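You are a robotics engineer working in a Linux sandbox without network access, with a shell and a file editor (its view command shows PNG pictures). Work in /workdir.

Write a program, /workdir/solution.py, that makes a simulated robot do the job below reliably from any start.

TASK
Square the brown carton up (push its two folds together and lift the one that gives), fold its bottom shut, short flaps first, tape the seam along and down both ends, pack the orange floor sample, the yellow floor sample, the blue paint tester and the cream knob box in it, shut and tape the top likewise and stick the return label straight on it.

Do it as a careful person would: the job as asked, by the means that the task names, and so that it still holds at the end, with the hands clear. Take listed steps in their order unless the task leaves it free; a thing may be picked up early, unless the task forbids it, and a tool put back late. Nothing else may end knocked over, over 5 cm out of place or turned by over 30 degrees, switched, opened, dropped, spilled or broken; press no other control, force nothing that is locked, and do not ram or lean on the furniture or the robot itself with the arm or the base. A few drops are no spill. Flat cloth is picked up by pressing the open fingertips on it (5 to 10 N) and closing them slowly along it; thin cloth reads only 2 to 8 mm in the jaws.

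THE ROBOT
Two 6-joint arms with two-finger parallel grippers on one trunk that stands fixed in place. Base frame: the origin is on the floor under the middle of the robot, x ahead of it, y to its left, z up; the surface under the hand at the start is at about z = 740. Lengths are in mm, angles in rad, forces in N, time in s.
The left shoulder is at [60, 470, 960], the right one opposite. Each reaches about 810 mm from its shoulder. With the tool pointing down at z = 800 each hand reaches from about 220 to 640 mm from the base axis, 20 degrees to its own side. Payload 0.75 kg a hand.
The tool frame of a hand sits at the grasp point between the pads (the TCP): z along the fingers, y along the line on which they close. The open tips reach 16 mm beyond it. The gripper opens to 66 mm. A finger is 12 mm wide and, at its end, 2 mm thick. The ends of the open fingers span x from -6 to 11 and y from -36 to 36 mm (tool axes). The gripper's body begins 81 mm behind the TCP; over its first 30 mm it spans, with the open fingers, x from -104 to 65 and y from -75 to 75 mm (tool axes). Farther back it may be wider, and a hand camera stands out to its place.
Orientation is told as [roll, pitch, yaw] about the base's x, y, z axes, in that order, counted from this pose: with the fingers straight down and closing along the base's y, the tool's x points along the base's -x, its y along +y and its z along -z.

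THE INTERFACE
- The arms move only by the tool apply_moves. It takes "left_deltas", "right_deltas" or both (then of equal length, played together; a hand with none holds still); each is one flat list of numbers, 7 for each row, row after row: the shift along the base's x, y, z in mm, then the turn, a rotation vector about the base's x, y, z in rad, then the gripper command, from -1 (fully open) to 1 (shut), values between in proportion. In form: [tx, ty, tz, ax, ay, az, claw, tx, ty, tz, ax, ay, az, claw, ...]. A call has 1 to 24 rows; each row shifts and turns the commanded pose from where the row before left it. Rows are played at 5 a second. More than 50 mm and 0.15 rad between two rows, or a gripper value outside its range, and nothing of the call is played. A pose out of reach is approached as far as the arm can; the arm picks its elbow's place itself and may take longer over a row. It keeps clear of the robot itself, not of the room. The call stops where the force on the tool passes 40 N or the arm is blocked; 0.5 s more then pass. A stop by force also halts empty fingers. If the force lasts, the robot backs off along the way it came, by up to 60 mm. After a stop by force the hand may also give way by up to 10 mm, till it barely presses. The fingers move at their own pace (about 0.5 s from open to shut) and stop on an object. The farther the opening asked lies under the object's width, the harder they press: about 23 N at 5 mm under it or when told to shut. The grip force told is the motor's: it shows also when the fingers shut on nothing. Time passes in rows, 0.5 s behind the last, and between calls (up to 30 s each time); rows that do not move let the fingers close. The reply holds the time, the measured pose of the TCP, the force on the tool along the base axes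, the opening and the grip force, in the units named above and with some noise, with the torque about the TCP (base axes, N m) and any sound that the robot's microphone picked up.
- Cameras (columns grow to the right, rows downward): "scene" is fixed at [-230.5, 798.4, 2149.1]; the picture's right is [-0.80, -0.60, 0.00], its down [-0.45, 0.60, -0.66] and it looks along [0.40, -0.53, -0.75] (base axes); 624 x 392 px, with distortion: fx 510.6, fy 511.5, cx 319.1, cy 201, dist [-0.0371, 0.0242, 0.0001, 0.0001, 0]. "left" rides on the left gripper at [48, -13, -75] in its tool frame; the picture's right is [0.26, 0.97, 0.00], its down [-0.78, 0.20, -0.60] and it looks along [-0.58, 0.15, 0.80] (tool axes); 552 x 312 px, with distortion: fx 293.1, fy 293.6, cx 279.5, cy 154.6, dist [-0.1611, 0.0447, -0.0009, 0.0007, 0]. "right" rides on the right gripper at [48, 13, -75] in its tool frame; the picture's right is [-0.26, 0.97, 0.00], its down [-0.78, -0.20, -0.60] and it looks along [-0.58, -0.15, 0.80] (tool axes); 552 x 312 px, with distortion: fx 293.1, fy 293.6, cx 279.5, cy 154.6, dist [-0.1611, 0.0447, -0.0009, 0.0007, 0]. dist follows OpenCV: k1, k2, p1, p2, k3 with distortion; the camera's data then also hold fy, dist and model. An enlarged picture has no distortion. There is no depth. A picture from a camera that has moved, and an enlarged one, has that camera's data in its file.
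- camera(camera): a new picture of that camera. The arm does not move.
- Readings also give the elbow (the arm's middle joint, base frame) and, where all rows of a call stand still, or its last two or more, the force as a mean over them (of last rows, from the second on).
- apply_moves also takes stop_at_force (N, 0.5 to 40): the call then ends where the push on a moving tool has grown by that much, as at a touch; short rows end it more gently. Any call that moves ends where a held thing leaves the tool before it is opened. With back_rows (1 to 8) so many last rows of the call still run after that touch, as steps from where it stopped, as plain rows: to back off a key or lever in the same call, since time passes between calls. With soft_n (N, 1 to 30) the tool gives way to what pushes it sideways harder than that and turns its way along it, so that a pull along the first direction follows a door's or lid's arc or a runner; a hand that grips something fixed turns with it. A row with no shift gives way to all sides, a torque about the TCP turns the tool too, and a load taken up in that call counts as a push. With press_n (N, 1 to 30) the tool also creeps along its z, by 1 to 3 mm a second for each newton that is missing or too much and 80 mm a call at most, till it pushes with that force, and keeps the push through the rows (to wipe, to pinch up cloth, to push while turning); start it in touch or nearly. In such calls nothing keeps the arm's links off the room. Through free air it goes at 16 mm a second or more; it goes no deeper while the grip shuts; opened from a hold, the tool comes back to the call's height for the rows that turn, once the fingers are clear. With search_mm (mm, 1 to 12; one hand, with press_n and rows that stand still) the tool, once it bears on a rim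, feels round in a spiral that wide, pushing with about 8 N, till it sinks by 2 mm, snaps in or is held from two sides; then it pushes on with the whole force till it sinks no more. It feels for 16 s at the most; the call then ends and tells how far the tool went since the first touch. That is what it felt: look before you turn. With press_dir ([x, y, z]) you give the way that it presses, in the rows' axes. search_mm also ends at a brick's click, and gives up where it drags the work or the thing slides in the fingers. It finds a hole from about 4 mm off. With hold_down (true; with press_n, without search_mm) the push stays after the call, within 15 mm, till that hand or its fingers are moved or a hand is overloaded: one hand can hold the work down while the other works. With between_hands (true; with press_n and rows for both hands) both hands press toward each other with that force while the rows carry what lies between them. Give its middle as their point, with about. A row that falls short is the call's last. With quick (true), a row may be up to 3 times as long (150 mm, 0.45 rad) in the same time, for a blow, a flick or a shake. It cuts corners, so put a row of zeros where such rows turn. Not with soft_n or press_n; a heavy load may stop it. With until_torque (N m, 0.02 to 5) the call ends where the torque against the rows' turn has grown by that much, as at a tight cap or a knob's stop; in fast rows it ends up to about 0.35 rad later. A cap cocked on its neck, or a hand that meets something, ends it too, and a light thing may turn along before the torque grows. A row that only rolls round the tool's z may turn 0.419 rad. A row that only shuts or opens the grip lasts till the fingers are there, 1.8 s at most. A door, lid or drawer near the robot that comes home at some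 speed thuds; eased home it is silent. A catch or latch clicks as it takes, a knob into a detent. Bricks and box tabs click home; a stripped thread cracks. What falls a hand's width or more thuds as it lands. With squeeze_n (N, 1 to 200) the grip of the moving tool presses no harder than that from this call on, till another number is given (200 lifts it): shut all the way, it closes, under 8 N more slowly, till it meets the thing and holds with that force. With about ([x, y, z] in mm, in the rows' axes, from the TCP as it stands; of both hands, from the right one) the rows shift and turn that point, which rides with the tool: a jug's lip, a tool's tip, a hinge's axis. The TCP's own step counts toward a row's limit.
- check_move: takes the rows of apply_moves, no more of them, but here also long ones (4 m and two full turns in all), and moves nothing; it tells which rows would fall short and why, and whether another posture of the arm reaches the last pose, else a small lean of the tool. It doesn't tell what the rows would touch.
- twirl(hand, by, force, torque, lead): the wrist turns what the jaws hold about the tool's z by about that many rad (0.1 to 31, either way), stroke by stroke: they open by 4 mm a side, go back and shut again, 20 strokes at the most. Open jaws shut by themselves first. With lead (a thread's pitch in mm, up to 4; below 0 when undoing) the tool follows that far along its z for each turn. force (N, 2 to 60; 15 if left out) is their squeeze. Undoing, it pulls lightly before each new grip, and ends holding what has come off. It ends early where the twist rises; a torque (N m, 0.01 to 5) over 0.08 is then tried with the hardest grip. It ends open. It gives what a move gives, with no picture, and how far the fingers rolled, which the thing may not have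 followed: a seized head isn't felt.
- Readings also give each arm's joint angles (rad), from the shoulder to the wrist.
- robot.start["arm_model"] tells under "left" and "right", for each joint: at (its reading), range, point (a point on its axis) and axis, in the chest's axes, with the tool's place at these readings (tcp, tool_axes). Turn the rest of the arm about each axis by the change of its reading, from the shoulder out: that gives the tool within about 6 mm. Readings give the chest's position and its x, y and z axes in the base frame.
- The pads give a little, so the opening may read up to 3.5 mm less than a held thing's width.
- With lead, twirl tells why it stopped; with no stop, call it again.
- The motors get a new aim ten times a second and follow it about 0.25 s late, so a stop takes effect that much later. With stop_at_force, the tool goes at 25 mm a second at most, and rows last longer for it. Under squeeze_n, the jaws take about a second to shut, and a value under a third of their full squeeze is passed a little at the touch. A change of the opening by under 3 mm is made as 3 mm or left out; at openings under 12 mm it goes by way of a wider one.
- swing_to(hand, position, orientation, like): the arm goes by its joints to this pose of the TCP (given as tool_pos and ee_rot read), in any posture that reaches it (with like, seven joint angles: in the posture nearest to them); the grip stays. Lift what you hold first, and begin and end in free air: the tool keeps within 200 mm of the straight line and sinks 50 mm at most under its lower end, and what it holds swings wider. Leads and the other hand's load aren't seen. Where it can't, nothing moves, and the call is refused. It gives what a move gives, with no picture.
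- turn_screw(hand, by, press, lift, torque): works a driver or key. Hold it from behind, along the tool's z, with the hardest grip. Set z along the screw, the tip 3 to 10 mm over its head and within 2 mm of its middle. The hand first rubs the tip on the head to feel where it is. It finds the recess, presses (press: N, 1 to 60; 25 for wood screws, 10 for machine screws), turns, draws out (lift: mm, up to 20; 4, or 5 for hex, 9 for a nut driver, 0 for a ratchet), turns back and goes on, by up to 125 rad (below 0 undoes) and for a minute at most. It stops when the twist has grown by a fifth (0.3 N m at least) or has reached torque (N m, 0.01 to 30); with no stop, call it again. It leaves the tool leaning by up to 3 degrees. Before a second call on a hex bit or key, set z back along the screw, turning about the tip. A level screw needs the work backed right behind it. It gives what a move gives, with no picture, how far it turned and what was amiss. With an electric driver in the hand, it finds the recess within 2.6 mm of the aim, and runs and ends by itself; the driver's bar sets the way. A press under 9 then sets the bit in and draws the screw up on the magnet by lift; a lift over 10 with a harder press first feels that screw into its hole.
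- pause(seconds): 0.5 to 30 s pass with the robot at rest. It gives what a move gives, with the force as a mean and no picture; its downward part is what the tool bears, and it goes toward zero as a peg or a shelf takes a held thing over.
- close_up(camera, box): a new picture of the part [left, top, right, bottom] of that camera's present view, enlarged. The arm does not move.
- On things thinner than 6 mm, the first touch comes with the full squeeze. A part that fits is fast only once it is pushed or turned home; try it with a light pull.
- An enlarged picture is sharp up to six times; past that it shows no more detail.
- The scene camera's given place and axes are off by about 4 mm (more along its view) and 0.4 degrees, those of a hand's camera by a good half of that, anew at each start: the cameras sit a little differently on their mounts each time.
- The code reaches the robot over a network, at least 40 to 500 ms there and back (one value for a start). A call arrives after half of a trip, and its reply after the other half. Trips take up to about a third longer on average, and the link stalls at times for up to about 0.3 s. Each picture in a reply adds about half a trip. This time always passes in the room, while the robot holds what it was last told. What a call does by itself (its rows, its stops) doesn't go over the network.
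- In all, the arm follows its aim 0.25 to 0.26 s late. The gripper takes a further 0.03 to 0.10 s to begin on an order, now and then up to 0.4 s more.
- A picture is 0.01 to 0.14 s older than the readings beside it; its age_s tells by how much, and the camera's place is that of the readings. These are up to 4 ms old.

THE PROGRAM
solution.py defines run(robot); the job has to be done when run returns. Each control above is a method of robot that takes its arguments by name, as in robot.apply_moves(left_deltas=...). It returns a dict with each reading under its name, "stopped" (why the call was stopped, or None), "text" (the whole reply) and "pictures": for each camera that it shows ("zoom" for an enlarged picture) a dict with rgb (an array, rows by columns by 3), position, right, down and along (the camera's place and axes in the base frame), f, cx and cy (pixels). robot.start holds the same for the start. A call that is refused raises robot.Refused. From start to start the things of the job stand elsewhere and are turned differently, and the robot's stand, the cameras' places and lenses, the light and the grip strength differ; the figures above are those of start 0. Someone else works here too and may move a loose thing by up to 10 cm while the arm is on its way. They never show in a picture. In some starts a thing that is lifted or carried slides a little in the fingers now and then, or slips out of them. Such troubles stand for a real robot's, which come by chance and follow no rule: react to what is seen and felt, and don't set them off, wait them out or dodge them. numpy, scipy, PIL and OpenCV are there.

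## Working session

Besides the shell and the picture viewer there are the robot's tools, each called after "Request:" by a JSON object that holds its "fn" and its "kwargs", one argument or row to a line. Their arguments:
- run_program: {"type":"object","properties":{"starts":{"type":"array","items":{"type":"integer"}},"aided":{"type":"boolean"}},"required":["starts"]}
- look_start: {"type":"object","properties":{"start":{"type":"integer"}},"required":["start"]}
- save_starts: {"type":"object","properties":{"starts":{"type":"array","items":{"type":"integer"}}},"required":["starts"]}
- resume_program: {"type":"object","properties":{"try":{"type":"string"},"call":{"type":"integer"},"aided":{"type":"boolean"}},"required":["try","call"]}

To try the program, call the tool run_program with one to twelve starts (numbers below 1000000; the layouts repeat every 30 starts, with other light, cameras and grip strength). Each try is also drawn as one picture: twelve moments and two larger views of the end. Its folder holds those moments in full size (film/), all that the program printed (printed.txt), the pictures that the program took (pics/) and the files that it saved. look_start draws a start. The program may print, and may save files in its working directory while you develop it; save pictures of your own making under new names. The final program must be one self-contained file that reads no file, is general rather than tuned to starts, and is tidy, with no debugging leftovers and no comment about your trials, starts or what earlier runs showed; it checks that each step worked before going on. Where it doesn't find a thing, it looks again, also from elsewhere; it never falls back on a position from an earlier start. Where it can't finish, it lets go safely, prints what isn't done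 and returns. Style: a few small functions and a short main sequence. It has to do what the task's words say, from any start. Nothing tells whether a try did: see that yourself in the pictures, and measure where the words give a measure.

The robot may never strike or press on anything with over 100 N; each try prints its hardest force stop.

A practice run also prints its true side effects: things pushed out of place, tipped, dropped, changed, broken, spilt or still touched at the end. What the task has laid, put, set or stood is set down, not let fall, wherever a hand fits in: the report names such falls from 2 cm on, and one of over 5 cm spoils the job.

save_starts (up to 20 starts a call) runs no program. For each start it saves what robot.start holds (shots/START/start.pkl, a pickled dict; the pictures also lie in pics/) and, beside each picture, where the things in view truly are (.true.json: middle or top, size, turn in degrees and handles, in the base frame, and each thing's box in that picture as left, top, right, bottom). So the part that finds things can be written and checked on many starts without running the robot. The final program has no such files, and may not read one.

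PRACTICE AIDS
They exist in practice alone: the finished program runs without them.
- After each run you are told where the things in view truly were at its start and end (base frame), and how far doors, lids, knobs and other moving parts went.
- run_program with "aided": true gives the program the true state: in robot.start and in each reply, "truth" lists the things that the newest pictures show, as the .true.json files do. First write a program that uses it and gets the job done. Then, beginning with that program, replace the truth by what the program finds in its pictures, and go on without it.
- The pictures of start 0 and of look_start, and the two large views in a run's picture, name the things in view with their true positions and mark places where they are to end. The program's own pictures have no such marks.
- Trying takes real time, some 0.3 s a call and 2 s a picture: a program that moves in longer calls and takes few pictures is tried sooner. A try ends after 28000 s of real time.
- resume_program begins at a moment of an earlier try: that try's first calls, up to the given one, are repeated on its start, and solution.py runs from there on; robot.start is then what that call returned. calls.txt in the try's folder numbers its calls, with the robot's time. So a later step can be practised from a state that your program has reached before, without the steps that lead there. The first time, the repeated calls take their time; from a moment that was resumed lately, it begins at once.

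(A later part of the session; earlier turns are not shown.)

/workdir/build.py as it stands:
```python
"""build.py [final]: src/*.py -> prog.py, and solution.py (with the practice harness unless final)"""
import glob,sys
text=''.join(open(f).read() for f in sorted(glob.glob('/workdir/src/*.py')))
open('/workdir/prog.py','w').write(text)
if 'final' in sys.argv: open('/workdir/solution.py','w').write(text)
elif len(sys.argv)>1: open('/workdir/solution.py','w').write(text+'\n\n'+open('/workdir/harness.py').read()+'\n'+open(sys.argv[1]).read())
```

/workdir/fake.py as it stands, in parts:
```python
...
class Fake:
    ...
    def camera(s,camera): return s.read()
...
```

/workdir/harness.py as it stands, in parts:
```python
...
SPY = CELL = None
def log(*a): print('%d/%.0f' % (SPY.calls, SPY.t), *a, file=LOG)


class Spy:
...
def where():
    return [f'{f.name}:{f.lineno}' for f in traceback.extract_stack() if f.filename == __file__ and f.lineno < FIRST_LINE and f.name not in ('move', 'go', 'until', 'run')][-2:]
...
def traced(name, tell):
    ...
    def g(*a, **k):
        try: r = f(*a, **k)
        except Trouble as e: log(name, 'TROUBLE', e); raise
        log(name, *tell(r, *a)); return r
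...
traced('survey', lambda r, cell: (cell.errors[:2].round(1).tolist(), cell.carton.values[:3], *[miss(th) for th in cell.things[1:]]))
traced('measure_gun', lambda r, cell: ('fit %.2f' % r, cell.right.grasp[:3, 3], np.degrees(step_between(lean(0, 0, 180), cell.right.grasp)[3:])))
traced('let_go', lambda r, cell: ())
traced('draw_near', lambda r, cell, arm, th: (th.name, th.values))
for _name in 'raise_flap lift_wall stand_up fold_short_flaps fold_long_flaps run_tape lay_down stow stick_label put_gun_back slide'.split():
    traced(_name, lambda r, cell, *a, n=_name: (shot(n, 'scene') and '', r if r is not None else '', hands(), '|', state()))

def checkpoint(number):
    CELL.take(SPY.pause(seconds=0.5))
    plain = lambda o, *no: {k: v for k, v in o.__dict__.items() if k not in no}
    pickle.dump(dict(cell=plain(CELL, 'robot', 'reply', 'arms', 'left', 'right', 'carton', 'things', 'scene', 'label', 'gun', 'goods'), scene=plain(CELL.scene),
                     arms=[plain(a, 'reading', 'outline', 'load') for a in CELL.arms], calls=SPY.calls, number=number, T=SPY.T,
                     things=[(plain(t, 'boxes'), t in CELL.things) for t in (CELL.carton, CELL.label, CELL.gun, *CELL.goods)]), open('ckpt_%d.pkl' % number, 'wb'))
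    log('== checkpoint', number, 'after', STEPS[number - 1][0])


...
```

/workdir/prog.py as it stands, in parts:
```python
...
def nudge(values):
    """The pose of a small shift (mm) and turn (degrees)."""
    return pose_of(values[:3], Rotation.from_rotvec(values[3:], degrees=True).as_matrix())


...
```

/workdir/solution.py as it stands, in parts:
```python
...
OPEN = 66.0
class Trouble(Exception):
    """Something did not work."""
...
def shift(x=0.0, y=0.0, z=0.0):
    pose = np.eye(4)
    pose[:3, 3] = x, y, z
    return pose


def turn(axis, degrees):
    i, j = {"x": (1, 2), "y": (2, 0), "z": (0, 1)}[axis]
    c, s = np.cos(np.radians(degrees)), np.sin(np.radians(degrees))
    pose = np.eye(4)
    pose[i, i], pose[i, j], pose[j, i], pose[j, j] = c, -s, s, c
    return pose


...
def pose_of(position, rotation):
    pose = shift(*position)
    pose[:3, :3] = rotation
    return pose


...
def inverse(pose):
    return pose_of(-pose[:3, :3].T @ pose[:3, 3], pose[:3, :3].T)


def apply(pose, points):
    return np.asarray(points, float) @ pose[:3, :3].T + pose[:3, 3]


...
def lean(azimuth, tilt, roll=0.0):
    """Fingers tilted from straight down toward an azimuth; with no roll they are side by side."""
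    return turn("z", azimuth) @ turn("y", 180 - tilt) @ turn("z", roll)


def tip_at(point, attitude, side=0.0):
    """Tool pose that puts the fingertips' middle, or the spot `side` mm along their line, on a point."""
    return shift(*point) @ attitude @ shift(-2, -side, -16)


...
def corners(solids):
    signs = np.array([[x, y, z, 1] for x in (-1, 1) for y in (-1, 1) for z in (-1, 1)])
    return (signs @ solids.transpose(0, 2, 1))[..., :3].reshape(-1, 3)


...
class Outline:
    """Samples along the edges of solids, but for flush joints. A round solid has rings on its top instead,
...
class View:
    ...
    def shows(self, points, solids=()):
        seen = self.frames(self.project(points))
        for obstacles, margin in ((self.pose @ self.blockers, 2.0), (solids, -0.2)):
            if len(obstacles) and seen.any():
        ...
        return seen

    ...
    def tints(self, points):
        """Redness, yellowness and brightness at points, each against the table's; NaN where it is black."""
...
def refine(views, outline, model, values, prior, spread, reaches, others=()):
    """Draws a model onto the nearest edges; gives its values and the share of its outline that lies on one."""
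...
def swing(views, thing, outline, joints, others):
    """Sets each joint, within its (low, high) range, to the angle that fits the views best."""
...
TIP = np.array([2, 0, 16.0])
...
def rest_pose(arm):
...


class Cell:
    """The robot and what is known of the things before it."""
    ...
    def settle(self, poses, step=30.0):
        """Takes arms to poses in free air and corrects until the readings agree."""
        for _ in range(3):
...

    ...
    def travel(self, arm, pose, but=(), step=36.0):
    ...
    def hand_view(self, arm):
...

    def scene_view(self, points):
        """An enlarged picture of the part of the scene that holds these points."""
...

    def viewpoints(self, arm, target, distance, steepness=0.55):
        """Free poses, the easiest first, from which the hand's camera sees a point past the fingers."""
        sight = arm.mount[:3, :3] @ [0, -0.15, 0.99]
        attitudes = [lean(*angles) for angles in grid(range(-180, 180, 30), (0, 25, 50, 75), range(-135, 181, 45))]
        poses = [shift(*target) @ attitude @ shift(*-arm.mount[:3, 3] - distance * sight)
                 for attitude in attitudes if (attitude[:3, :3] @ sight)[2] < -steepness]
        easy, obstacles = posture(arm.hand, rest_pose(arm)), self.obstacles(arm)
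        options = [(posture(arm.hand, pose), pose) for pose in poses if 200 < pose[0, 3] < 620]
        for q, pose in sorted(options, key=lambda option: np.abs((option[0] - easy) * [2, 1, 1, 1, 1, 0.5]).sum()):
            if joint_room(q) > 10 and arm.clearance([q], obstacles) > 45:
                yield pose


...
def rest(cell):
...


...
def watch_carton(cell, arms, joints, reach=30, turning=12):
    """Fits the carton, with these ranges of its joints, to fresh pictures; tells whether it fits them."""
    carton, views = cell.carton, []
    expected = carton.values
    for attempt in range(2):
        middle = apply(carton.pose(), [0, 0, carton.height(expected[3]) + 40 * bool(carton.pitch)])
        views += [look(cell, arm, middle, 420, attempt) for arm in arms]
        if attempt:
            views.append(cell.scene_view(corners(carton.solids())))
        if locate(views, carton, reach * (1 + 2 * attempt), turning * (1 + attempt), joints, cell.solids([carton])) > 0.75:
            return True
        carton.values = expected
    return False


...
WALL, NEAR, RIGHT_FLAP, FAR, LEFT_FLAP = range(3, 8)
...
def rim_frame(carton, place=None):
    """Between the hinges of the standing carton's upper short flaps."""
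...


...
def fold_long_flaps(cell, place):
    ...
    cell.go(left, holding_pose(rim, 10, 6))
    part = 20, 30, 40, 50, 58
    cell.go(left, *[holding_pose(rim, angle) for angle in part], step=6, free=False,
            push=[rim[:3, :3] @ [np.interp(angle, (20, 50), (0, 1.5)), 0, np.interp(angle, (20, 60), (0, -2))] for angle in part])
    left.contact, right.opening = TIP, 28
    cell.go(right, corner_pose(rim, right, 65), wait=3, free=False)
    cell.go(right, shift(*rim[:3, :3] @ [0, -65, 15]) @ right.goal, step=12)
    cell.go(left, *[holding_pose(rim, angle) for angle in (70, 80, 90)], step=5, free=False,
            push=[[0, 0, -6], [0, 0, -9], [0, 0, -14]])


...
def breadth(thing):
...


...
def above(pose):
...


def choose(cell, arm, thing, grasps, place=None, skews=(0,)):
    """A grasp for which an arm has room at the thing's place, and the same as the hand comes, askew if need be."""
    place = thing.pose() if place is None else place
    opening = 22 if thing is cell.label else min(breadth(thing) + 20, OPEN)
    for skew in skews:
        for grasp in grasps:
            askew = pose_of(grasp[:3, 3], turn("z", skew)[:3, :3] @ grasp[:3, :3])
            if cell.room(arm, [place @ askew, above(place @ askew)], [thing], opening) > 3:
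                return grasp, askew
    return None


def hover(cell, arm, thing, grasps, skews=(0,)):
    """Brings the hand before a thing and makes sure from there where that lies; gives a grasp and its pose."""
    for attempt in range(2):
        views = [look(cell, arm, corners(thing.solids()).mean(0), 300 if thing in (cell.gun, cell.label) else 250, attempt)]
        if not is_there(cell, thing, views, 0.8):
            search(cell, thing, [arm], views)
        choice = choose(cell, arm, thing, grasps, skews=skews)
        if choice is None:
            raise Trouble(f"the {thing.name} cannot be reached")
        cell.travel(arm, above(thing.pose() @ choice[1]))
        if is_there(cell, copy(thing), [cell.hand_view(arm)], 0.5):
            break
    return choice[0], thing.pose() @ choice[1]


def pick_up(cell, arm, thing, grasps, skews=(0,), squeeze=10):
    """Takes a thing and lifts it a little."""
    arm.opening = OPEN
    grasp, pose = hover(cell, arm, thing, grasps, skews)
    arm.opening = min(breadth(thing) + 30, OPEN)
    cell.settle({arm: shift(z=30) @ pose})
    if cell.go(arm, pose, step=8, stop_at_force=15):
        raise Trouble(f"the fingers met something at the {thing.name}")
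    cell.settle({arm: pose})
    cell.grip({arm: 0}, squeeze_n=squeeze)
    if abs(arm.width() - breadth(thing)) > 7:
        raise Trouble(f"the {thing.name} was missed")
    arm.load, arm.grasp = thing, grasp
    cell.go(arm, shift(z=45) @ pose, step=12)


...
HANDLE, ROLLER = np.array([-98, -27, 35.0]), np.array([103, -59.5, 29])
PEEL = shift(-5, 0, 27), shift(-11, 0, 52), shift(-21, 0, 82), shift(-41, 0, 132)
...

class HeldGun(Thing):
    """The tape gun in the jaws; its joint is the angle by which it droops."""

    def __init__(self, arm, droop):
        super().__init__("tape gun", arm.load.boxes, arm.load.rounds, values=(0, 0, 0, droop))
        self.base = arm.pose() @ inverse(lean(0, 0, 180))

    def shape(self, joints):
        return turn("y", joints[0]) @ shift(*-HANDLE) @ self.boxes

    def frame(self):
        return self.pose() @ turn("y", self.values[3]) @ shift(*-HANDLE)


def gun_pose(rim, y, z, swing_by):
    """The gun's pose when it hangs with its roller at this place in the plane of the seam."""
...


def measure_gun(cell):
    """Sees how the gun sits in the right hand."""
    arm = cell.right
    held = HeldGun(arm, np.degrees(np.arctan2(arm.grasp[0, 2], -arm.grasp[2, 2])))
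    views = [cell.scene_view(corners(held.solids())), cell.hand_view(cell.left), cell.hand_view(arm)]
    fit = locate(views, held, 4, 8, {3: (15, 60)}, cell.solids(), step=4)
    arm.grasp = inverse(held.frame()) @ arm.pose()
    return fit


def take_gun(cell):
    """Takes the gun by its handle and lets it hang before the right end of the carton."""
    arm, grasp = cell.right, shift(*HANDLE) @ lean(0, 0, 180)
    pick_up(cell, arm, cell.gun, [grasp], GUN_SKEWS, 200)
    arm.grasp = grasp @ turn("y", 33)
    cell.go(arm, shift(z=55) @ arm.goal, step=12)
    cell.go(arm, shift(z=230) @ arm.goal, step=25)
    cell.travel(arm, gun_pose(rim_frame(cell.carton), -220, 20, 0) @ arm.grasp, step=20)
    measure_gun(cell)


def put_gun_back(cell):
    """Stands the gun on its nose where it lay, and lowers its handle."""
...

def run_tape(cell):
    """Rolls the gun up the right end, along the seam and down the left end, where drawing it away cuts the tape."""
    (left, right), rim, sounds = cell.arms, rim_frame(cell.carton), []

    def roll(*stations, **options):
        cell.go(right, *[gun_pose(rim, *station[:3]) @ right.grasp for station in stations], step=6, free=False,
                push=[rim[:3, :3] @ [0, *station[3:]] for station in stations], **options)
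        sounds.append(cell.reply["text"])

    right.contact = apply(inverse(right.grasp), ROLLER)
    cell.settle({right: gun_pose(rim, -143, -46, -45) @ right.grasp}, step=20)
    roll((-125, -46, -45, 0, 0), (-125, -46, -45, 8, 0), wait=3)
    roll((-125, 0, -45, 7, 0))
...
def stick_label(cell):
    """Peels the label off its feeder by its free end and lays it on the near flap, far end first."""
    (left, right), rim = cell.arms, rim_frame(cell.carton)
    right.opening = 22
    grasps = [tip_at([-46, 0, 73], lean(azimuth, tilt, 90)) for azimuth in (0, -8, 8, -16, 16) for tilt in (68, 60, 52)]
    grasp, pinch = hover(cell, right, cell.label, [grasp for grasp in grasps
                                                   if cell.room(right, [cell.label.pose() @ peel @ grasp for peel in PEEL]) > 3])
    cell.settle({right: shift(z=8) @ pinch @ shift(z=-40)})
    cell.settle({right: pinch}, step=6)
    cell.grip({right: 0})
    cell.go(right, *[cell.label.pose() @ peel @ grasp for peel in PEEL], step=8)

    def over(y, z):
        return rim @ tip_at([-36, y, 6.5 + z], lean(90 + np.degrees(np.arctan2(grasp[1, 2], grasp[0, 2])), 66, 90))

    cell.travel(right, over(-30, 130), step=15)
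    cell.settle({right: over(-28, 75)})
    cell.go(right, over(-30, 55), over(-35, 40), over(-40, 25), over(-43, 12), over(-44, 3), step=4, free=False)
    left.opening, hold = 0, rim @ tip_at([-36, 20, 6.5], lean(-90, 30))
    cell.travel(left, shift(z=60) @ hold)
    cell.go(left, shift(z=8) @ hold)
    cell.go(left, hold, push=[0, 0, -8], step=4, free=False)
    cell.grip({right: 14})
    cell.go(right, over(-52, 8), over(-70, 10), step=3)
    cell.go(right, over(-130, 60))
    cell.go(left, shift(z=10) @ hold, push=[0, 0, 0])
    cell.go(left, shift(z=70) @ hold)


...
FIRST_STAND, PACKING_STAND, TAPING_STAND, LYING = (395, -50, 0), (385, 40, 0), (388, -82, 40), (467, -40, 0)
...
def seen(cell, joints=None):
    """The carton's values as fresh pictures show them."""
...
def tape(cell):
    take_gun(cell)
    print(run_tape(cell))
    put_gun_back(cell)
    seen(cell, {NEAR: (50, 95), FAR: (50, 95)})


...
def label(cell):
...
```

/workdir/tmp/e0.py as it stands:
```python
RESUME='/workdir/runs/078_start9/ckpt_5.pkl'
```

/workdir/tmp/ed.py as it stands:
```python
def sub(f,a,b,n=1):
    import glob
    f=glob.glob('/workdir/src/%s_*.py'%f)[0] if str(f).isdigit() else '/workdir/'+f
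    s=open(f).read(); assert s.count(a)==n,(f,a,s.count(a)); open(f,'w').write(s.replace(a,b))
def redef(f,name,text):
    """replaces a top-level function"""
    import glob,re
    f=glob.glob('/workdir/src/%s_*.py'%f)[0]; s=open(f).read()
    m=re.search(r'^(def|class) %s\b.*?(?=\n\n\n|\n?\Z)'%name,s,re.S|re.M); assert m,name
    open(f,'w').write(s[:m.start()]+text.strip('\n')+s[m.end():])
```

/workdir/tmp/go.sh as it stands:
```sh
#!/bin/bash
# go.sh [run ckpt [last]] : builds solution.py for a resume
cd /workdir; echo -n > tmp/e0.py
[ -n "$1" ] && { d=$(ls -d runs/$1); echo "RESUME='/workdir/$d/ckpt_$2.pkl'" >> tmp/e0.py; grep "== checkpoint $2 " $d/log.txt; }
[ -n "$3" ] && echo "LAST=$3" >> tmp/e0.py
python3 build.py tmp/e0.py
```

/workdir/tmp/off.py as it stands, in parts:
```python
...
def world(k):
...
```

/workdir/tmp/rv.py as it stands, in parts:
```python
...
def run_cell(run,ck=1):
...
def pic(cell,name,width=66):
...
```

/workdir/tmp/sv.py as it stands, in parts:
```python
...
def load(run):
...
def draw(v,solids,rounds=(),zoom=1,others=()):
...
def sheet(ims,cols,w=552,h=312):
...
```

View /workdir/tmp/a.png

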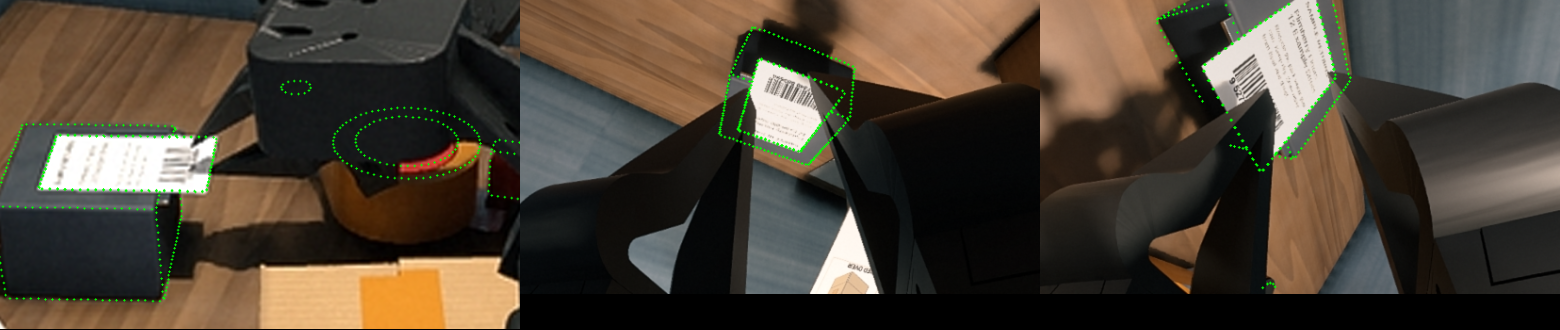

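```bash
cd /workdir/tmp; python3 - <<'E'
from ed import *
redef(8,'HeldGun','''
class HeldGun(Thing):
    """The tape gun in the jaws; its joint is the angle by which it droops about the pads."""

    def __init__(self, arm):
        super().__init__("tape gun", arm.load.boxes[1:], values=(0, 0, 0, 33))
        self.base = arm.pose() @ inverse(lean(0, 0, 180)) @ shift(z=-11)

    def frame(self, droop):
        return turn("y", droop) @ shift(z=11) @ shift(*-HANDLE)

    def shape(self, joints):
        return self.frame(*joints) @ self.boxes
''')
redef(8,'measure_gun','''
def measure_gun(cell):
    """Sees how far the gun droops in the right hand."""
    arm, others = cell.right, cell.solids()
    held = HeldGun(arm)
    views = [cell.scene_view(corners(held.solids())), cell.hand_view(cell.left), cell.hand_view(arm)]
    poses, outline = [view.pose for view in views], Outline(held.solids(), 5)
    swing(views, held, outline, {3: (12, 63)}, others)
    held.values, fit = refine(views, outline, lambda values: (poses, held.solids(values)), held.values, held.values,
                              [1, 0, 0, 5], (8, 5, 3, 2), others)
    arm.grasp = inverse(held.pose() @ held.frame(held.values[3])) @ arm.pose()
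    return fit
''')
sub(8,"gun_pose(rim_frame(cell.carton), -220, 20, 0)","gun_pose(rim_frame(cell.carton), -220, 40, 0)")
redef(8,'run_tape','''
def run_tape(cell, press=11):
    """Rolls the gun up the right end, along the seam and down the left end, where drawing it away cuts the tape."""
    (left, right), rim = cell.arms, rim_frame(cell.carton)

    def roll(*stations, wait=0):
        cell.go(right, *[gun_pose(rim, *station[:3]) @ right.grasp for station in stations], step=6, free=False,
                push=[rim[:3, :3] @ [0, *station[3:]] for station in stations], wait=wait)

    right.contact = apply(inverse(right.grasp), ROLLER)
    cell.settle({right: gun_pose(rim, -143, -42, -45) @ right.grasp}, step=20)
    roll((-125, -42, -45, 0, 0), (-125, -42, -45, press, 0), wait=3)
    roll((-125, -16, -45, press, 0))
    roll((-125, 0, -45, press, 0))
    roll((-125, 10, -45, 4, 1), (-121, 24, -35, 0, 2), (-100, 28, -10, 0, 1), (-100, 18.5, -5, 0, -8))
    roll((15, 18.5, 0, 1, -8))
    cell.go(left, shift(z=25) @ left.goal, push=[0, 0, 0], step=8)
    left.opening, hold = 0, rim @ tip_at([55, 65, 6.5], lean(-150, 42))
    cell.go(left, rim @ tip_at([75, 115, 50], lean(-150, 42)))
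    roll((85, 18.5, 10, 1, -8))
    cell.go(left, shift(z=25) @ hold)
    cell.go(left, hold, push=[0, 0, -18], step=5, free=False)
    roll((103, 18.5, 20, 1, -7))
    roll((106, 18.5, 25, 0, 0), (130, 18, 40, 0, 0), (134, 2, 48, 0, 1))
    roll((125, 2, 48, -press, 1), wait=3)
    roll((125, -16, 52, -press, 0))
    roll((125, -42, 55, -press, -1))
    roll((150, -42, 45, 0, 0))
    roll((190, 20, 30, 0, 0), (200, 60, 15, 0, 0))
    right.contact = TIP
    cell.go(left, shift(z=25) @ hold, push=[0, 0, 0], step=8)
    cell.go(left, shift(-20, 120, 65) @ hold)
    cell.travel(left, rest_pose(left))
    cell.go(right, *[gun_pose(rim, y, 130, 0) @ right.grasp for y in (150, -220)])


def tape_shows(cell, attempt=0):
    """For each length of the strip, from the right end to the left, how much more colour it has than the card beside it."""
    rim, solids = rim_frame(cell.carton), cell.carton.solids()
    track = [(-114, -22), (-114, -5), *[(y, 7.5) for y in np.linspace(-101, 101, 12)], (114, -5), (114, -22)]
    points = apply(rim, [[(x, y, z) for x in (-15, -9, 9, 15, -42, -34, 34, 42)] for y, z in track])
    gains = []
    for arm in cell.arms:
        view = look(cell, arm, apply(rim, [0, 80 * arm.side, 0]), 270, attempt, rim[:3, :3] @ [0, 0.7 * arm.side, 0.7])
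        red, yellow, _ = view.tints(points)
        colour = np.where(view.shows(points.reshape(-1, 3), solids).reshape(-1, 8), red + yellow, np.nan)
        gains.append(np.ma.masked_invalid(colour[:, :4]).mean(1) - np.ma.masked_invalid(colour[:, 4:]).mean(1))
    return np.ma.array(gains).filled(np.nan)
''')
sub(4,'''    def viewpoints(self, arm, target, distance, steepness=0.55):
        """Free poses, the easiest first, from which the hand's camera sees a point past the fingers."""''','''    def viewpoints(self, arm, target, distance, steepness=0.55, side=(0, 0, 1)):
        """Free poses, the easiest first, from which the hand's camera sees a point past the fingers, from one side."""''')
sub(4,"if (attitude[:3, :3] @ sight)[2] < -steepness]","if attitude[:3, :3] @ sight @ side < -steepness]")
redef(5,'look','''
def look(cell, arm, target, distance, attempt=0, side=None):
    """A picture of a point, from above or from a side; each further attempt takes it from elsewhere."""
    arm.opening = arm.opening if arm.load else OPEN
    options = cell.viewpoints(arm, target, distance, *() if side is None else (0.88, side))
    poses = list(islice(options, 12 * attempt + 1))
    if not poses:
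        raise Trouble("there is nowhere to look from")
    cell.travel(arm, poses[-1])
    return cell.hand_view(arm)
''')
sub(6,"push=[[0, 0, -6], [0, 0, -9], [0, 0, -14]])","push=[[0, 0, -6], [0, 0, -9], [0, 0, -18]])")
sub(8,'''    right.opening = 22
    grasps = [tip_at([-46, 0, 73], lean(azimuth, tilt, 90)) for azimuth in (0, -8, 8, -16, 16) for tilt in (68, 60, 52)]
    grasp, pinch = hover(cell, right, cell.label, [grasp for grasp in grasps
                                                   if cell.room(right, [cell.label.pose() @ peel @ grasp for peel in PEEL]) > 3])
''','''
    def room(grasp):
        way = [cell.label.pose() @ pose for pose in (grasp @ shift(z=-40), grasp, *PEEL @ grasp)]
        return min(cell.room(right, way, [cell.label], 22), 18)

    grasps = [tip_at([-46, 0, 73], lean(azimuth, tilt, 90)) for azimuth in (0, -8, 8, -16, 16) for tilt in (68, 60, 52)]
    grasp, pinch = hover(cell, right, cell.label, sorted(grasps, key=room, reverse=True))
''')
sub(7,'''    opening = 22 if thing is cell.label else min(breadth(thing) + 20, OPEN)
''','''    opening = 22 if thing is cell.label else min(breadth(thing) + 20, OPEN)
''')
sub(7,'''        cell.travel(arm, above(thing.pose() @ choice[1]))
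''','''        arm.opening = 22 if thing is cell.label else OPEN
        cell.travel(arm, above(thing.pose() @ choice[1]))
''')
sub(7,'''    arm.opening = OPEN
    grasp, pose = hover''','''    grasp, pose = hover''')
sub(9,'''    print(run_tape(cell))
    put_gun_back(cell)
    seen(cell, {NEAR: (50, 95), FAR: (50, 95)})
''','''    run_tape(cell)
    put_gun_back(cell)
    seen(cell)
    tape_shows(cell)
''')
sub('harness.py',"traced('let_go'","""traced('tape_shows', lambda r, cell, *a: (' | '.join(' '.join('%.0f' % (100 * x) for x in row) for row in r),))
traced('release', lambda r, cell, arm, *a: ((arm.pose() - arm.goal)[:3, 3],))
traced('let_go'""")
sub('harness.py',"def checkpoint(number):",'''ROLLS = 0
_go = Cell.go
def go(cell, arm, *poses, **k):
    r = _go(cell, arm, *poses, **k)
    if ROLLS and arm.load is cell.gun and k.get('push') is not None:
        heard = [l[7:] for l in cell.reply['text'].split('\\n') if l.startswith('heard')]; rim = inverse(rim_frame(cell.carton)); true = ''
        for cam in ('right', 'scene') if ROLLS > 1 else ():
            SPY.camera(camera=cam); g = SPY.now.get('red tape gun')
            if g:
                c = np.array(g['centre']); d = c - g['handles'][0]; d /= np.linalg.norm(d); z = (arm.pose() @ inverse(arm.grasp))[:3, 2]; z = z - d * (z @ d)
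                true = apply(rim @ pose_of(c, np.column_stack([d, np.cross(z, d), z])) @ turn('z', -10.3), [141, -49.5, 0]); break
        log('  roll', apply(rim @ arm.goal @ inverse(arm.grasp), ROLLER)[1:], 'read', apply(rim @ arm.pose() @ inverse(arm.grasp), ROLLER), true, rim[:3, :3] @ cell.reply['right_force'], *heard)
    return r
Cell.go = go


def checkpoint(number):''')
E
cd ..; tmp/go.sh 078_start9 5; echo "ROLLS=2" >> solution.py; cd tmp; sed -i 's/^prog.likeness=.*/prog.is_there=lambda *a,**k: 1/' t13.py; python3 - <<'E'
from off import *
for k in (9,0,5,14):
    r,cell=world(k); c=cell.carton; rest(cell)
    for sealed in (0,1):
        c.pitch,c.sealed=90,sealed; c.values[:]=*TAPING_STAND,90,90,90,90,90; rim=rim_frame(c)
        print(k,sealed,[len(list(cell.viewpoints(a,apply(rim,[0,80*a.side,0]),270,0.88,rim[:3,:3]@[0,.7*a.side,.7]))) for a in cell.arms])
E
```

```text
246/569 == checkpoint 5 after fold its bottom
9 0 [42, 18]
9 1 [47, 30]
0 0 [42, 18]
0 1 [47, 30]
5 0 [42, 18]
5 1 [47, 30]
14 0 [42, 18]
14 1 [47, 31]
```

Request:
{"fn": "resume_program", "kwargs": {
  "try": "078_start9",
  "call": 246,
  "aided": true
}}

```text
start 9: the program ran to its end; ended at 862 s after 125 calls; force stops 0; side effects: none; picture: runs/080_start9/film.png
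truly, at the start (base frame, mm): brown carton middle [407.0, 27.0, 742.0], turned -94.0 degrees; orange floor sample middle [570.0, 204.0, 750.0], turned -65.0 degrees; brown carton inside top [362.0, 30.0, 823.0], turned -94.0 degrees; yellow floor sample middle [320.0, 301.0, 750.0], turned -70.0 degrees; blue paint tester middle [453.0, 229.0, 760.0], turned -92.0 degrees; cream knob box middle [475.0, 313.0, 759.0], turned -174.0 degrees; return label middle [642.0, -227.0, 815.0], turned -79.0 degrees; brown carton back bottom flap middle [305.0, -126.0, 751.0], turned to 0.0 degrees (shut 90.0, open 0.0); brown carton back wall middle [396.0, -132.0, 751.0], turned to 178.0 degrees (shut 90.0, open 0.0); brown carton front bottom flap middle [316.0, 33.0, 742.0], turned to 0.0 degrees (shut 90.0, open 0.0); brown carton left bottom flap middle [322.0, 63.0, 748.0], turned to 0.0 degrees (shut 90.0, open 0.0); brown carton back top flap middle [487.0, -138.0, 751.0], turned to 0.0 degrees (shut 90.0, open 0.0); brown carton left wall middle [409.0, 57.0, 748.0], turned to 2.0 degrees (shut 90.0, open 0.0); brown carton front top flap middle [498.0, 21.0, 742.0], turned to 0.0 degrees (shut 90.0, open 0.0); brown carton left top flap middle [496.0, 52.0, 748.0], turned to 0.0 degrees (shut 90.0, open 0.0); red tape gun middle [426.0, -347.0, 769.0], turned -1.0 degrees
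truly, at the end (base frame, mm): brown carton middle [414.0, 49.0, 868.0], turned -87.0 degrees; orange floor sample middle [585.0, 298.0, 750.0], turned 0.0 degrees; yellow floor sample middle [608.0, 372.0, 750.0], turned 0.0 degrees; blue paint tester middle [327.0, 372.0, 760.0], turned -96.0 degrees; cream knob box middle [475.0, 313.0, 759.0], turned -174.0 degrees; return label middle [642.0, -227.0, 815.0], turned -79.0 degrees; brown carton left top flap middle [294.0, 154.0, 902.0], turned to -1.4 degrees (shut 90.0, open 0.0); red tape gun middle [429.0, -347.0, 769.0], turned -1.0 degrees; brown carton left wall middle [338.0, 155.0, 827.0], turned to 88.3 degrees (shut 90.0, open 0.0); brown carton right top flap middle [305.0, -71.0, 902.0], turned to -1.4 degrees (shut 90.0, open 0.0); brown carton front top flap middle [369.0, 47.0, 947.0], turned to -0.9 degrees (shut 90.0, open 0.0); brown carton left bottom flap middle [364.0, 116.0, 787.0], turned to 91.1 degrees (shut 90.0, open 0.0); brown carton right wall middle [349.0, -68.0, 827.0], turned to 88.3 degrees (shut 90.0, open 0.0); brown carton back top flap middle [227.0, 35.0, 865.0], turned to 0.7 degrees (shut 90.0, open 0.0)
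truly, parts that move: brown carton back bottom flap turns from 90 (shut) to 0 (open) degrees: 0 at the start, 0 to 90.6 on the way, 60.2 at the end; brown carton back wall turns from 90 (shut) to 0 (open) degrees: 178 at the start, 87.9 to 178 on the way, 91.7 at the end; brown carton front bottom flap turns from 90 (shut) to 0 (open) degrees: 0 at the start, 0 to 90.4 on the way, 52.2 at the end; brown carton left bottom flap turns from 90 (shut) to 0 (open) degrees: 0 at the start, 0 to 95 on the way, 91.1 at the end; brown carton back top flap turns from 90 (shut) to 0 (open) degrees: 0 at the start, 0 to 2.6 on the way, 0.7 at the end; brown carton left wall turns from 90 (shut) to 0 (open) degrees: 2 at the start, 2 to 92.1 on the way, 88.3 at the end; brown carton front top flap turns from 90 (shut) to 0 (open) degrees: 0 at the start, -0.9 to 0.5 on the way, -0.9 at the end; brown carton left top flap turns from 90 (shut) to 0 (open) degrees: 0 at the start, -13.9 to 0 on the way, -1.4 at the end
STOP in turn it over the carton is not as expected
```

```bash
cd /workdir; cat > tmp/l.sh <<'E'
#!/bin/bash
# l.sh run [grep -v pattern] : compact log
for d in /workdir/runs/$1*; do echo "== $(basename $d)"; grep -vE "${2:-XXXX}" $d/log.txt | sed -E 's/  */ /g; s/\[ /[/g; s/\.([] ])/\1/g; s/ [bf]tf:-?[12]\b//g; s/; the commanded pose is now.*one//; s/\(the readings are from after the stop\)//' | cut -c1-${W:-190}; done
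E
chmod +x tmp/l.sh; tmp/l.sh 080 'is_there|pick_up'
```

```text
== 080_start9
263/603 measure_gun fit 0.61 [-103 -27 34] [0 -30 -0]
268/612 roll [-125 -42] read [-1 -108 -45] [-14 -129 -74] [6 -11 -4]
270/614 roll [-125 -16] read [-3 -102 -22] [-22 -129 -54] [-0 -6 -9]
272/616 roll [-125 0] read [-2 -102 -4] [-20 -129 -36] [2 -7 -8]
275/625 roll [-100 19] read [-1 -101 22] [-14 -99 18] [3 -2 9]
277/630 roll [15 19] read [0 17 21] [-15 18 19] [-3 -3 6]
281/640 roll [85 19] read [1 75 21] [-13 72 19] [-4 -4 7]
285/646 roll [103 19] read [-2 100 20] [-17 95 20] [-3 -4 3]
288/653 roll [134 2] read [2 135 4] [-14 131 5] [-7 -9 -7]
290/656 roll [125 2] read [12 96 9] [-14 126 -15] [9 15 -3]
292/658 roll [125 -16] read [12 96 4] [-17 126 -23] [-6 -1 -0]
294/660 roll [125 -42] read [7 95 -35] [-22 123 -63] [-1 2 -2]
296/662 roll [150 -42] read [1 146 -52] [-31 178 -74] [5 6 -6]
299/669 roll [200 60] read [4 200 49] [-6 216 43] [9 11 1]
304/683 run_tape l err[-4 1 9] w0 r err[7 2 -2] w22 | [329 -133 871] -51.0/90 bbf:54 fbf:53 lbf:95 lw:88 rbf:95
309/701 release [-1 -2 -0]
311/702 put_gun_back l err[-5 1 8] w0 r err[-0 0 -0] w52 | [329 -133 871] -51.0/90 bbf:54 fbf:53 lbf:95 lw:88 rbf:95
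316/718 watch_carton fit 0.78 [394 -81 39 91 90 95 90 96] | [329 -133 871] -51.0/90 bbf:54 fbf:53 lbf:95 lw:88 rbf:95
322/738 tape_shows nan nan 4 6 7 3 2 6 nan nan -4 nan nan nan -1 -2 | nan nan nan 7 -5 2 2 -5 1 2 -4 1 -8 -14 nan nan
323/740 == checkpoint 6 after tape its bottom
336/770 lay_down l err[1 -4 9] w66 r err[2 -2 -4] w66 | [448 -40 905] -88.0/180 bbf:52 fbf:53 lbf:93 lw:92 rbf:93
340/777 watch_carton fit 0.97 [449 -39 2 89 0 0 0 0] | [448 -40 905] -88.0/180 bbf:52 fbf:53 lbf:93 lw:92 rbf:93
353/812 stand_up l err[-3 -3 -4] w44 r err[-0 3 -8] w44 | [450 49 850] -89.0/102 bbf:52 fbf:55 lbf:91 ltf:-2 lw:88 rbf:93 rtf:-2
363/835 watch_carton fit 0.39 [385 40 0 89 0 0 0 0] | [414 49 868] -87.0/120 bbf:60 fbf:52 lbf:91 ltf:-1 lw:88 rbf:91 rtf:-1
363/835 STOP in turn it over Trouble('the carton is not as expected') 
371/862 let_go
```

```bash
cd /workdir; ls runs/080_start9/*.pkl | xargs -n1 basename | tr '\n' ' '; ls runs/080_start9/pics | grep png | head -12 | tr '\n' ' '; cd tmp; cat > t24.py <<'E'
from rv import *
import shutil
shutil.copy('/workdir/runs/078_start9/ckpt_1.pkl','/workdir/runs/080_start9/ckpt_1.pkl')
cell=run_cell('080_start9'); R=cell.right; R.load=cell.gun
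fs=sorted(glob.glob('/workdir/runs/080_start9/pics/*.png'))[2:6]
V=[pic(cell,os.path.basename(f)[:-4],22 if 'right' in f else 66) for f in fs]
R.pose=lambda: V[2].pose@inverse(nudge(cell.errors[3]))@inverse(R.mount)
h=HeldGun(R); ims=[]
for d in (30,34):
    h.values[3]=d; ims+=[draw(v,h.solids()) for v in V[:3]]
sheet(ims,3,500,310)
E
python3 t24.py
```

```text
316_Carton.pkl 340_Carton.pkl 357_Carton.pkl 363_Carton.pkl ckpt_6.pkl 293_right.png 296_right.png 307_zoom.png 308_left.png 309_right.png 314_right.png 316_right.png 318_right.png 321_right.png 323_right.png 328_right.png 332_right.png 
```

View /workdir/tmp/a.png

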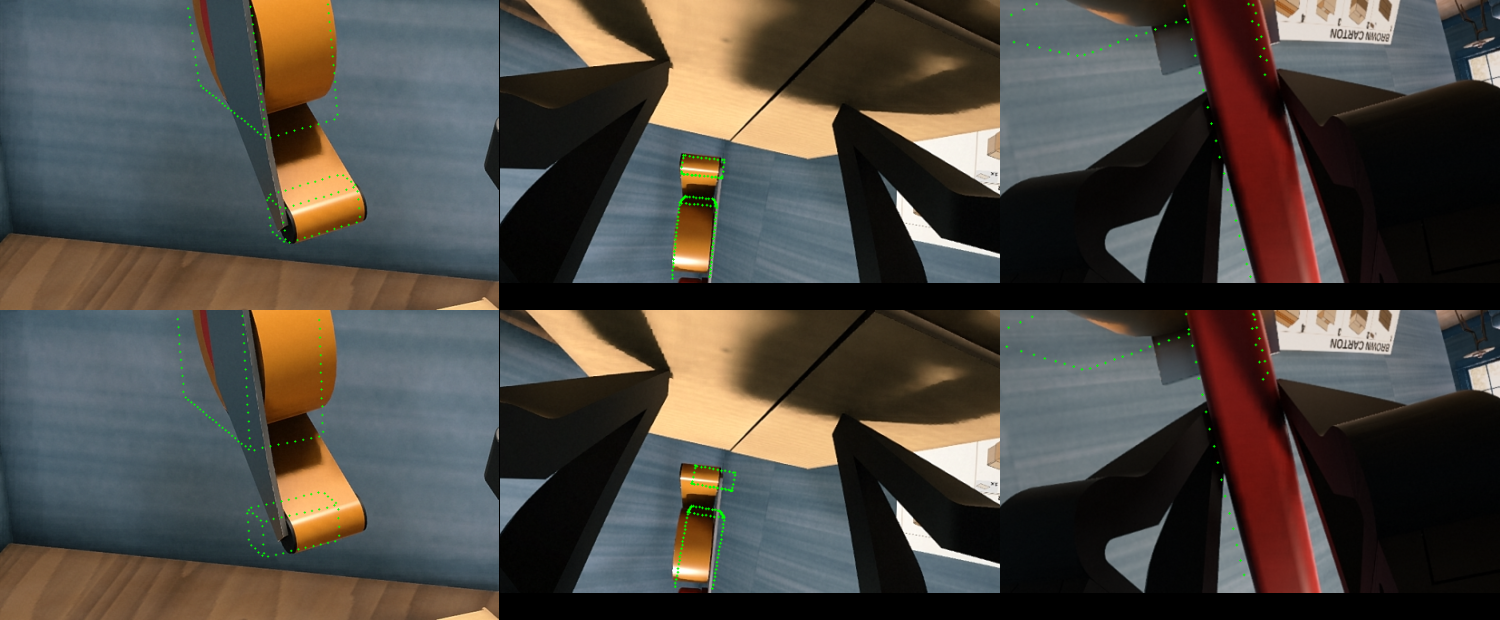

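```bash
cd /workdir; cd tmp; python3 - <<'E'
from ed import *
sub(8,"press=11","press=7")
sub(8,'''    cell.settle({right: gun_pose(rim, -143, -42, -45) @ right.grasp}, step=20)
    roll((-125, -42, -45, 0, 0), (-125, -42, -45, press, 0), wait=3)
    roll((-125, -16, -45, press, 0))
    roll((-125, 0, -45, press, 0))
    roll((-125, 10, -45, 4, 1), (-121, 24, -35, 0, 2), (-100, 28, -10, 0, 1), (-100, 18.5, -5, 0, -8))
''','''    cell.settle({right: gun_pose(rim, -143, -34, -52) @ right.grasp}, step=20)
    roll((-125, -34, -52, 0, 0))
    roll((-125, -34, -52, press, 0), wait=3)
    roll((-125, -10, -52, press, 0))
    roll((-125, 10, -52, press, 0))
    roll((-125, 16, -48, 2, 1), (-121, 28, -35, 0, 2), (-104, 28, -10, 0, 1))
    roll((-100, 18.5, -5, 0, -8))
''')
sub(8,'''(134, 2, 48, 0, 1))
    roll((125, 2, 48, -press, 1), wait=3)
    roll((125, -16, 52, -press, 0))
    roll((125, -42, 55, -press, -1))
    roll((150, -42, 45, 0, 0))
''','''(134, 5, 50, 0, 1))
    roll((125, 5, 50, -press, 1), wait=3)
    roll((125, -12, 53, -press, 0))
    roll((125, -36, 55, -press, -1))
    roll((150, -36, 45, 0, 0))
''')
sub(5,'''    carton, views = cell.carton, []
''','''    carton, views = cell.carton, [cell.hand_view(arm) for arm in cell.arms if arm not in arms]
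''')
sub(9,'''    take_gun(cell)
''','''    watch_carton(cell, [cell.right], {}, 15, 6)
    take_gun(cell)
''')
sub('harness.py',"[141, -49.5, 0]); break","[141, -49.5, 0]); break\n        if ROLLS > 1 and len(true):\n            c = apply(rim, SPY.T['brown carton']['centre']); true = true - [c[0] - 81.5 * np.sign(c[0]), c[1], 0]")
E
cd ..; tmp/go.sh 078_start9 5 6; echo "ROLLS=2" >> solution.py
```

```text
246/569 == checkpoint 5 after fold its bottom
```

Request:
{"fn": "resume_program", "kwargs": {
  "try": "078_start9",
  "call": 246,
  "aided": true
}}

```text
start 9: the program ran to its end; ended at 752 s after 87 calls; force stops 0; side effects: none; picture: runs/081_start9/film.png
truly, at the start (base frame, mm): brown carton middle [407.0, 27.0, 742.0], turned -94.0 degrees; orange floor sample middle [570.0, 204.0, 750.0], turned -65.0 degrees; brown carton inside top [362.0, 30.0, 823.0], turned -94.0 degrees; yellow floor sample middle [320.0, 301.0, 750.0], turned -70.0 degrees; blue paint tester middle [453.0, 229.0, 760.0], turned -92.0 degrees; cream knob box middle [475.0, 313.0, 759.0], turned -174.0 degrees; return label middle [642.0, -227.0, 815.0], turned -79.0 degrees; brown carton back bottom flap middle [305.0, -126.0, 751.0], turned to 0.0 degrees (shut 90.0, open 0.0); brown carton back wall middle [396.0, -132.0, 751.0], turned to 178.0 degrees (shut 90.0, open 0.0); brown carton front bottom flap middle [316.0, 33.0, 742.0], turned to 0.0 degrees (shut 90.0, open 0.0); brown carton left bottom flap middle [322.0, 63.0, 748.0], turned to 0.0 degrees (shut 90.0, open 0.0); brown carton back top flap middle [487.0, -138.0, 751.0], turned to 0.0 degrees (shut 90.0, open 0.0); brown carton left wall middle [409.0, 57.0, 748.0],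 turned to 2.0 degrees (shut 90.0, open 0.0); brown carton front top flap middle [498.0, 21.0, 742.0], turned to 0.0 degrees (shut 90.0, open 0.0); brown carton left top flap middle [496.0, 52.0, 748.0], turned to 0.0 degrees (shut 90.0, open 0.0); red tape gun middle [426.0, -347.0, 769.0], turned -1.0 degrees
truly, at the end (base frame, mm): brown carton middle [330.0, -126.0, 871.0], turned -52.0 degrees; orange floor sample middle [585.0, 298.0, 750.0], turned 0.0 degrees; brown carton inside top [394.0, -75.0, 916.0], turned -52.0 degrees; yellow floor sample middle [608.0, 372.0, 750.0], turned 0.0 degrees; blue paint tester middle [327.0, 372.0, 760.0], turned -96.0 degrees; cream knob box middle [475.0, 313.0, 759.0], turned -174.0 degrees; return label middle [642.0, -227.0, 815.0], turned -79.0 degrees; brown carton right bottom flap middle [442.0, -132.0, 915.0], turned to 94.3 degrees (shut 90.0, open 0.0); brown carton left bottom flap middle [351.0, -22.0, 915.0], turned to 94.9 degrees (shut 90.0, open 0.0); brown carton left wall middle [327.0, 10.0, 871.0], turned to 87.6 degrees (shut 90.0, open 0.0); brown carton right wall middle [466.0, -165.0, 871.0], turned to 87.6 degrees (shut 90.0, open 0.0); brown carton front bottom flap middle [362.0, -100.0, 922.0], turned to 90.3 degrees (shut 90.0, open 0.0); brown carton back bottom flap middle [431.0, -54.0, 922.0], turned to 90.4 degrees (shut 90.0, open 0.0); brown carton left top flap middle [327.0, 10.0, 784.0], turned to -0.1 degrees (shut 90.0, open 0.0); brown carton right top flap middle [466.0, -165.0, 784.0], turned to 0.3 degrees (shut 90.0, open 0.0); brown carton back wall middle [463.0, -29.0, 871.0], turned to 92.4 degrees (shut 90.0, open 0.0)
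truly, parts that move: brown carton back bottom flap turns from 90 (shut) to 0 (open) degrees: 0 at the start, 0 to 90.4 on the way, 90.4 at the end; brown carton back wall turns from 90 (shut) to 0 (open) degrees: 178 at the start, 92.4 to 178 on the way, 92.4 at the end; brown carton front bottom flap turns from 90 (shut) to 0 (open) degrees: 0 at the start, 0 to 90.4 on the way, 90.3 at the end; brown carton left bottom flap turns from 90 (shut) to 0 (open) degrees: 0 at the start, 0 to 95 on the way, 94.9 at the end; brown carton back top flap turns from 90 (shut) to 0 (open) degrees: 0 at the start, 0 to 2.9 on the way, 1.7 at the end; brown carton left wall turns from 90 (shut) to 0 (open) degrees: 2 at the start, 2 to 87.6 on the way, 87.6 at the end; brown carton front top flap turns from 90 (shut) to 0 (open) degrees: 0 at the start, -0.6 to 0.1 on the way, -0.6 at the end; brown carton left top flap turns from 90 (shut) to 0 (open) degrees: 0 at the start, -0.1 to 0 on the way, -0.1 at the end
done
```

```bash
cd /workdir; tmp/l.sh 081 'is_there|pick_up'
```

```text
== 081_start9
249/575 watch_carton fit 0.86 [394 -79 36 91 90 95 90 96] | [329 -127 871] -52.0/90 bbf:90 btf:3 fbf:90 lbf:95 lw:88 rbf:94
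269/612 measure_gun fit 0.64 [-103 -27 34] [0 -29 -0]
273/619 roll [-125 -34] read [-1 -129 -39] [-3 -127 -41] [6 -7 -7]
275/621 roll [-125 -34] read [-1 -128 -38] [-1 -127 -43] [4 -10 -7] rip
277/623 roll [-125 -10] read [-3 -123 -21] [-3 -127 -34] [-0 -6 -9] rip
279/625 roll [-125 10] read [-3 -123 1] [-5 -127 -12] [1 -6 -8] rip
282/633 roll [-104 28] read [-1 -101 25] [-1 -105 21] [2 -1 -7]
284/635 roll [-100 18] read [-4 -104 20] [-4 -103 17] [5 -3 8] rip
286/641 roll [15 18] read [-1 16 19] [0 18 19] [-3 -3 6] rip, rip, rip
290/650 roll [85 18] read [-4 86 19] [-5 86 18] [-3 -4 6] rip, rip, rip
294/657 roll [103 18] read [-3 97 18] [-2 93 18] [-4 -5 5] rip
297/664 roll [134 5] read [1 133 6] [-2 130 7] [-8 -11 -6]
299/666 roll [125 5] read [7 112 2] [2 124 -10] [9 18 -3] rip
301/668 roll [125 -12] read [6 110 -9] [-0 124 -24] [-7 -6 -6] rip
303/670 roll [125 -36] read [4 110 -37] [-1 125 -53] [0 3 -2] rip
305/672 roll [150 -36] read [-1 142 -49] [-6 159 -61] [3 5 -6]
306/678 ~ heard: snap ['run_tape:1430', 'roll:1406']
308/679 roll [200 60] read [2 197 48] [-4 213 45] [10 13 1]
313/694 run_tape l err[-2 -0 8] w0 r err[6 -0 -3] w22 | [330 -126 871] -52.0/90 bbf:90 fbf:90 lbf:95 lw:88 rbf:94
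318/712 release [-1 1 -0]
320/713 put_gun_back l err[-3 1 8] w0 r err[0 2 -2] w52 | [330 -126 871] -52.0/90 bbf:90 fbf:90 lbf:95 lw:88 rbf:94
325/729 watch_carton fit 0.81 [396 -76 38 91 90 95 90 96] | [330 -126 871] -52.0/90 bbf:90 fbf:90 lbf:95 lw:88 rbf:94
332/750 tape_shows nan nan 82 87 86 85 85 84 86 86 87 88 90 95 112 112 | nan 88 71 74 74 74 77 77 79 79 79 78 78 64 nan nan
333/751 == checkpoint 6 after tape its bottom
```

```bash
cd /workdir; python3 tmp/sheet.py tmp/a.png 2 552 $(ls runs/081_start9/pics/*.png | tail -2)
```

```text
(no output)
```

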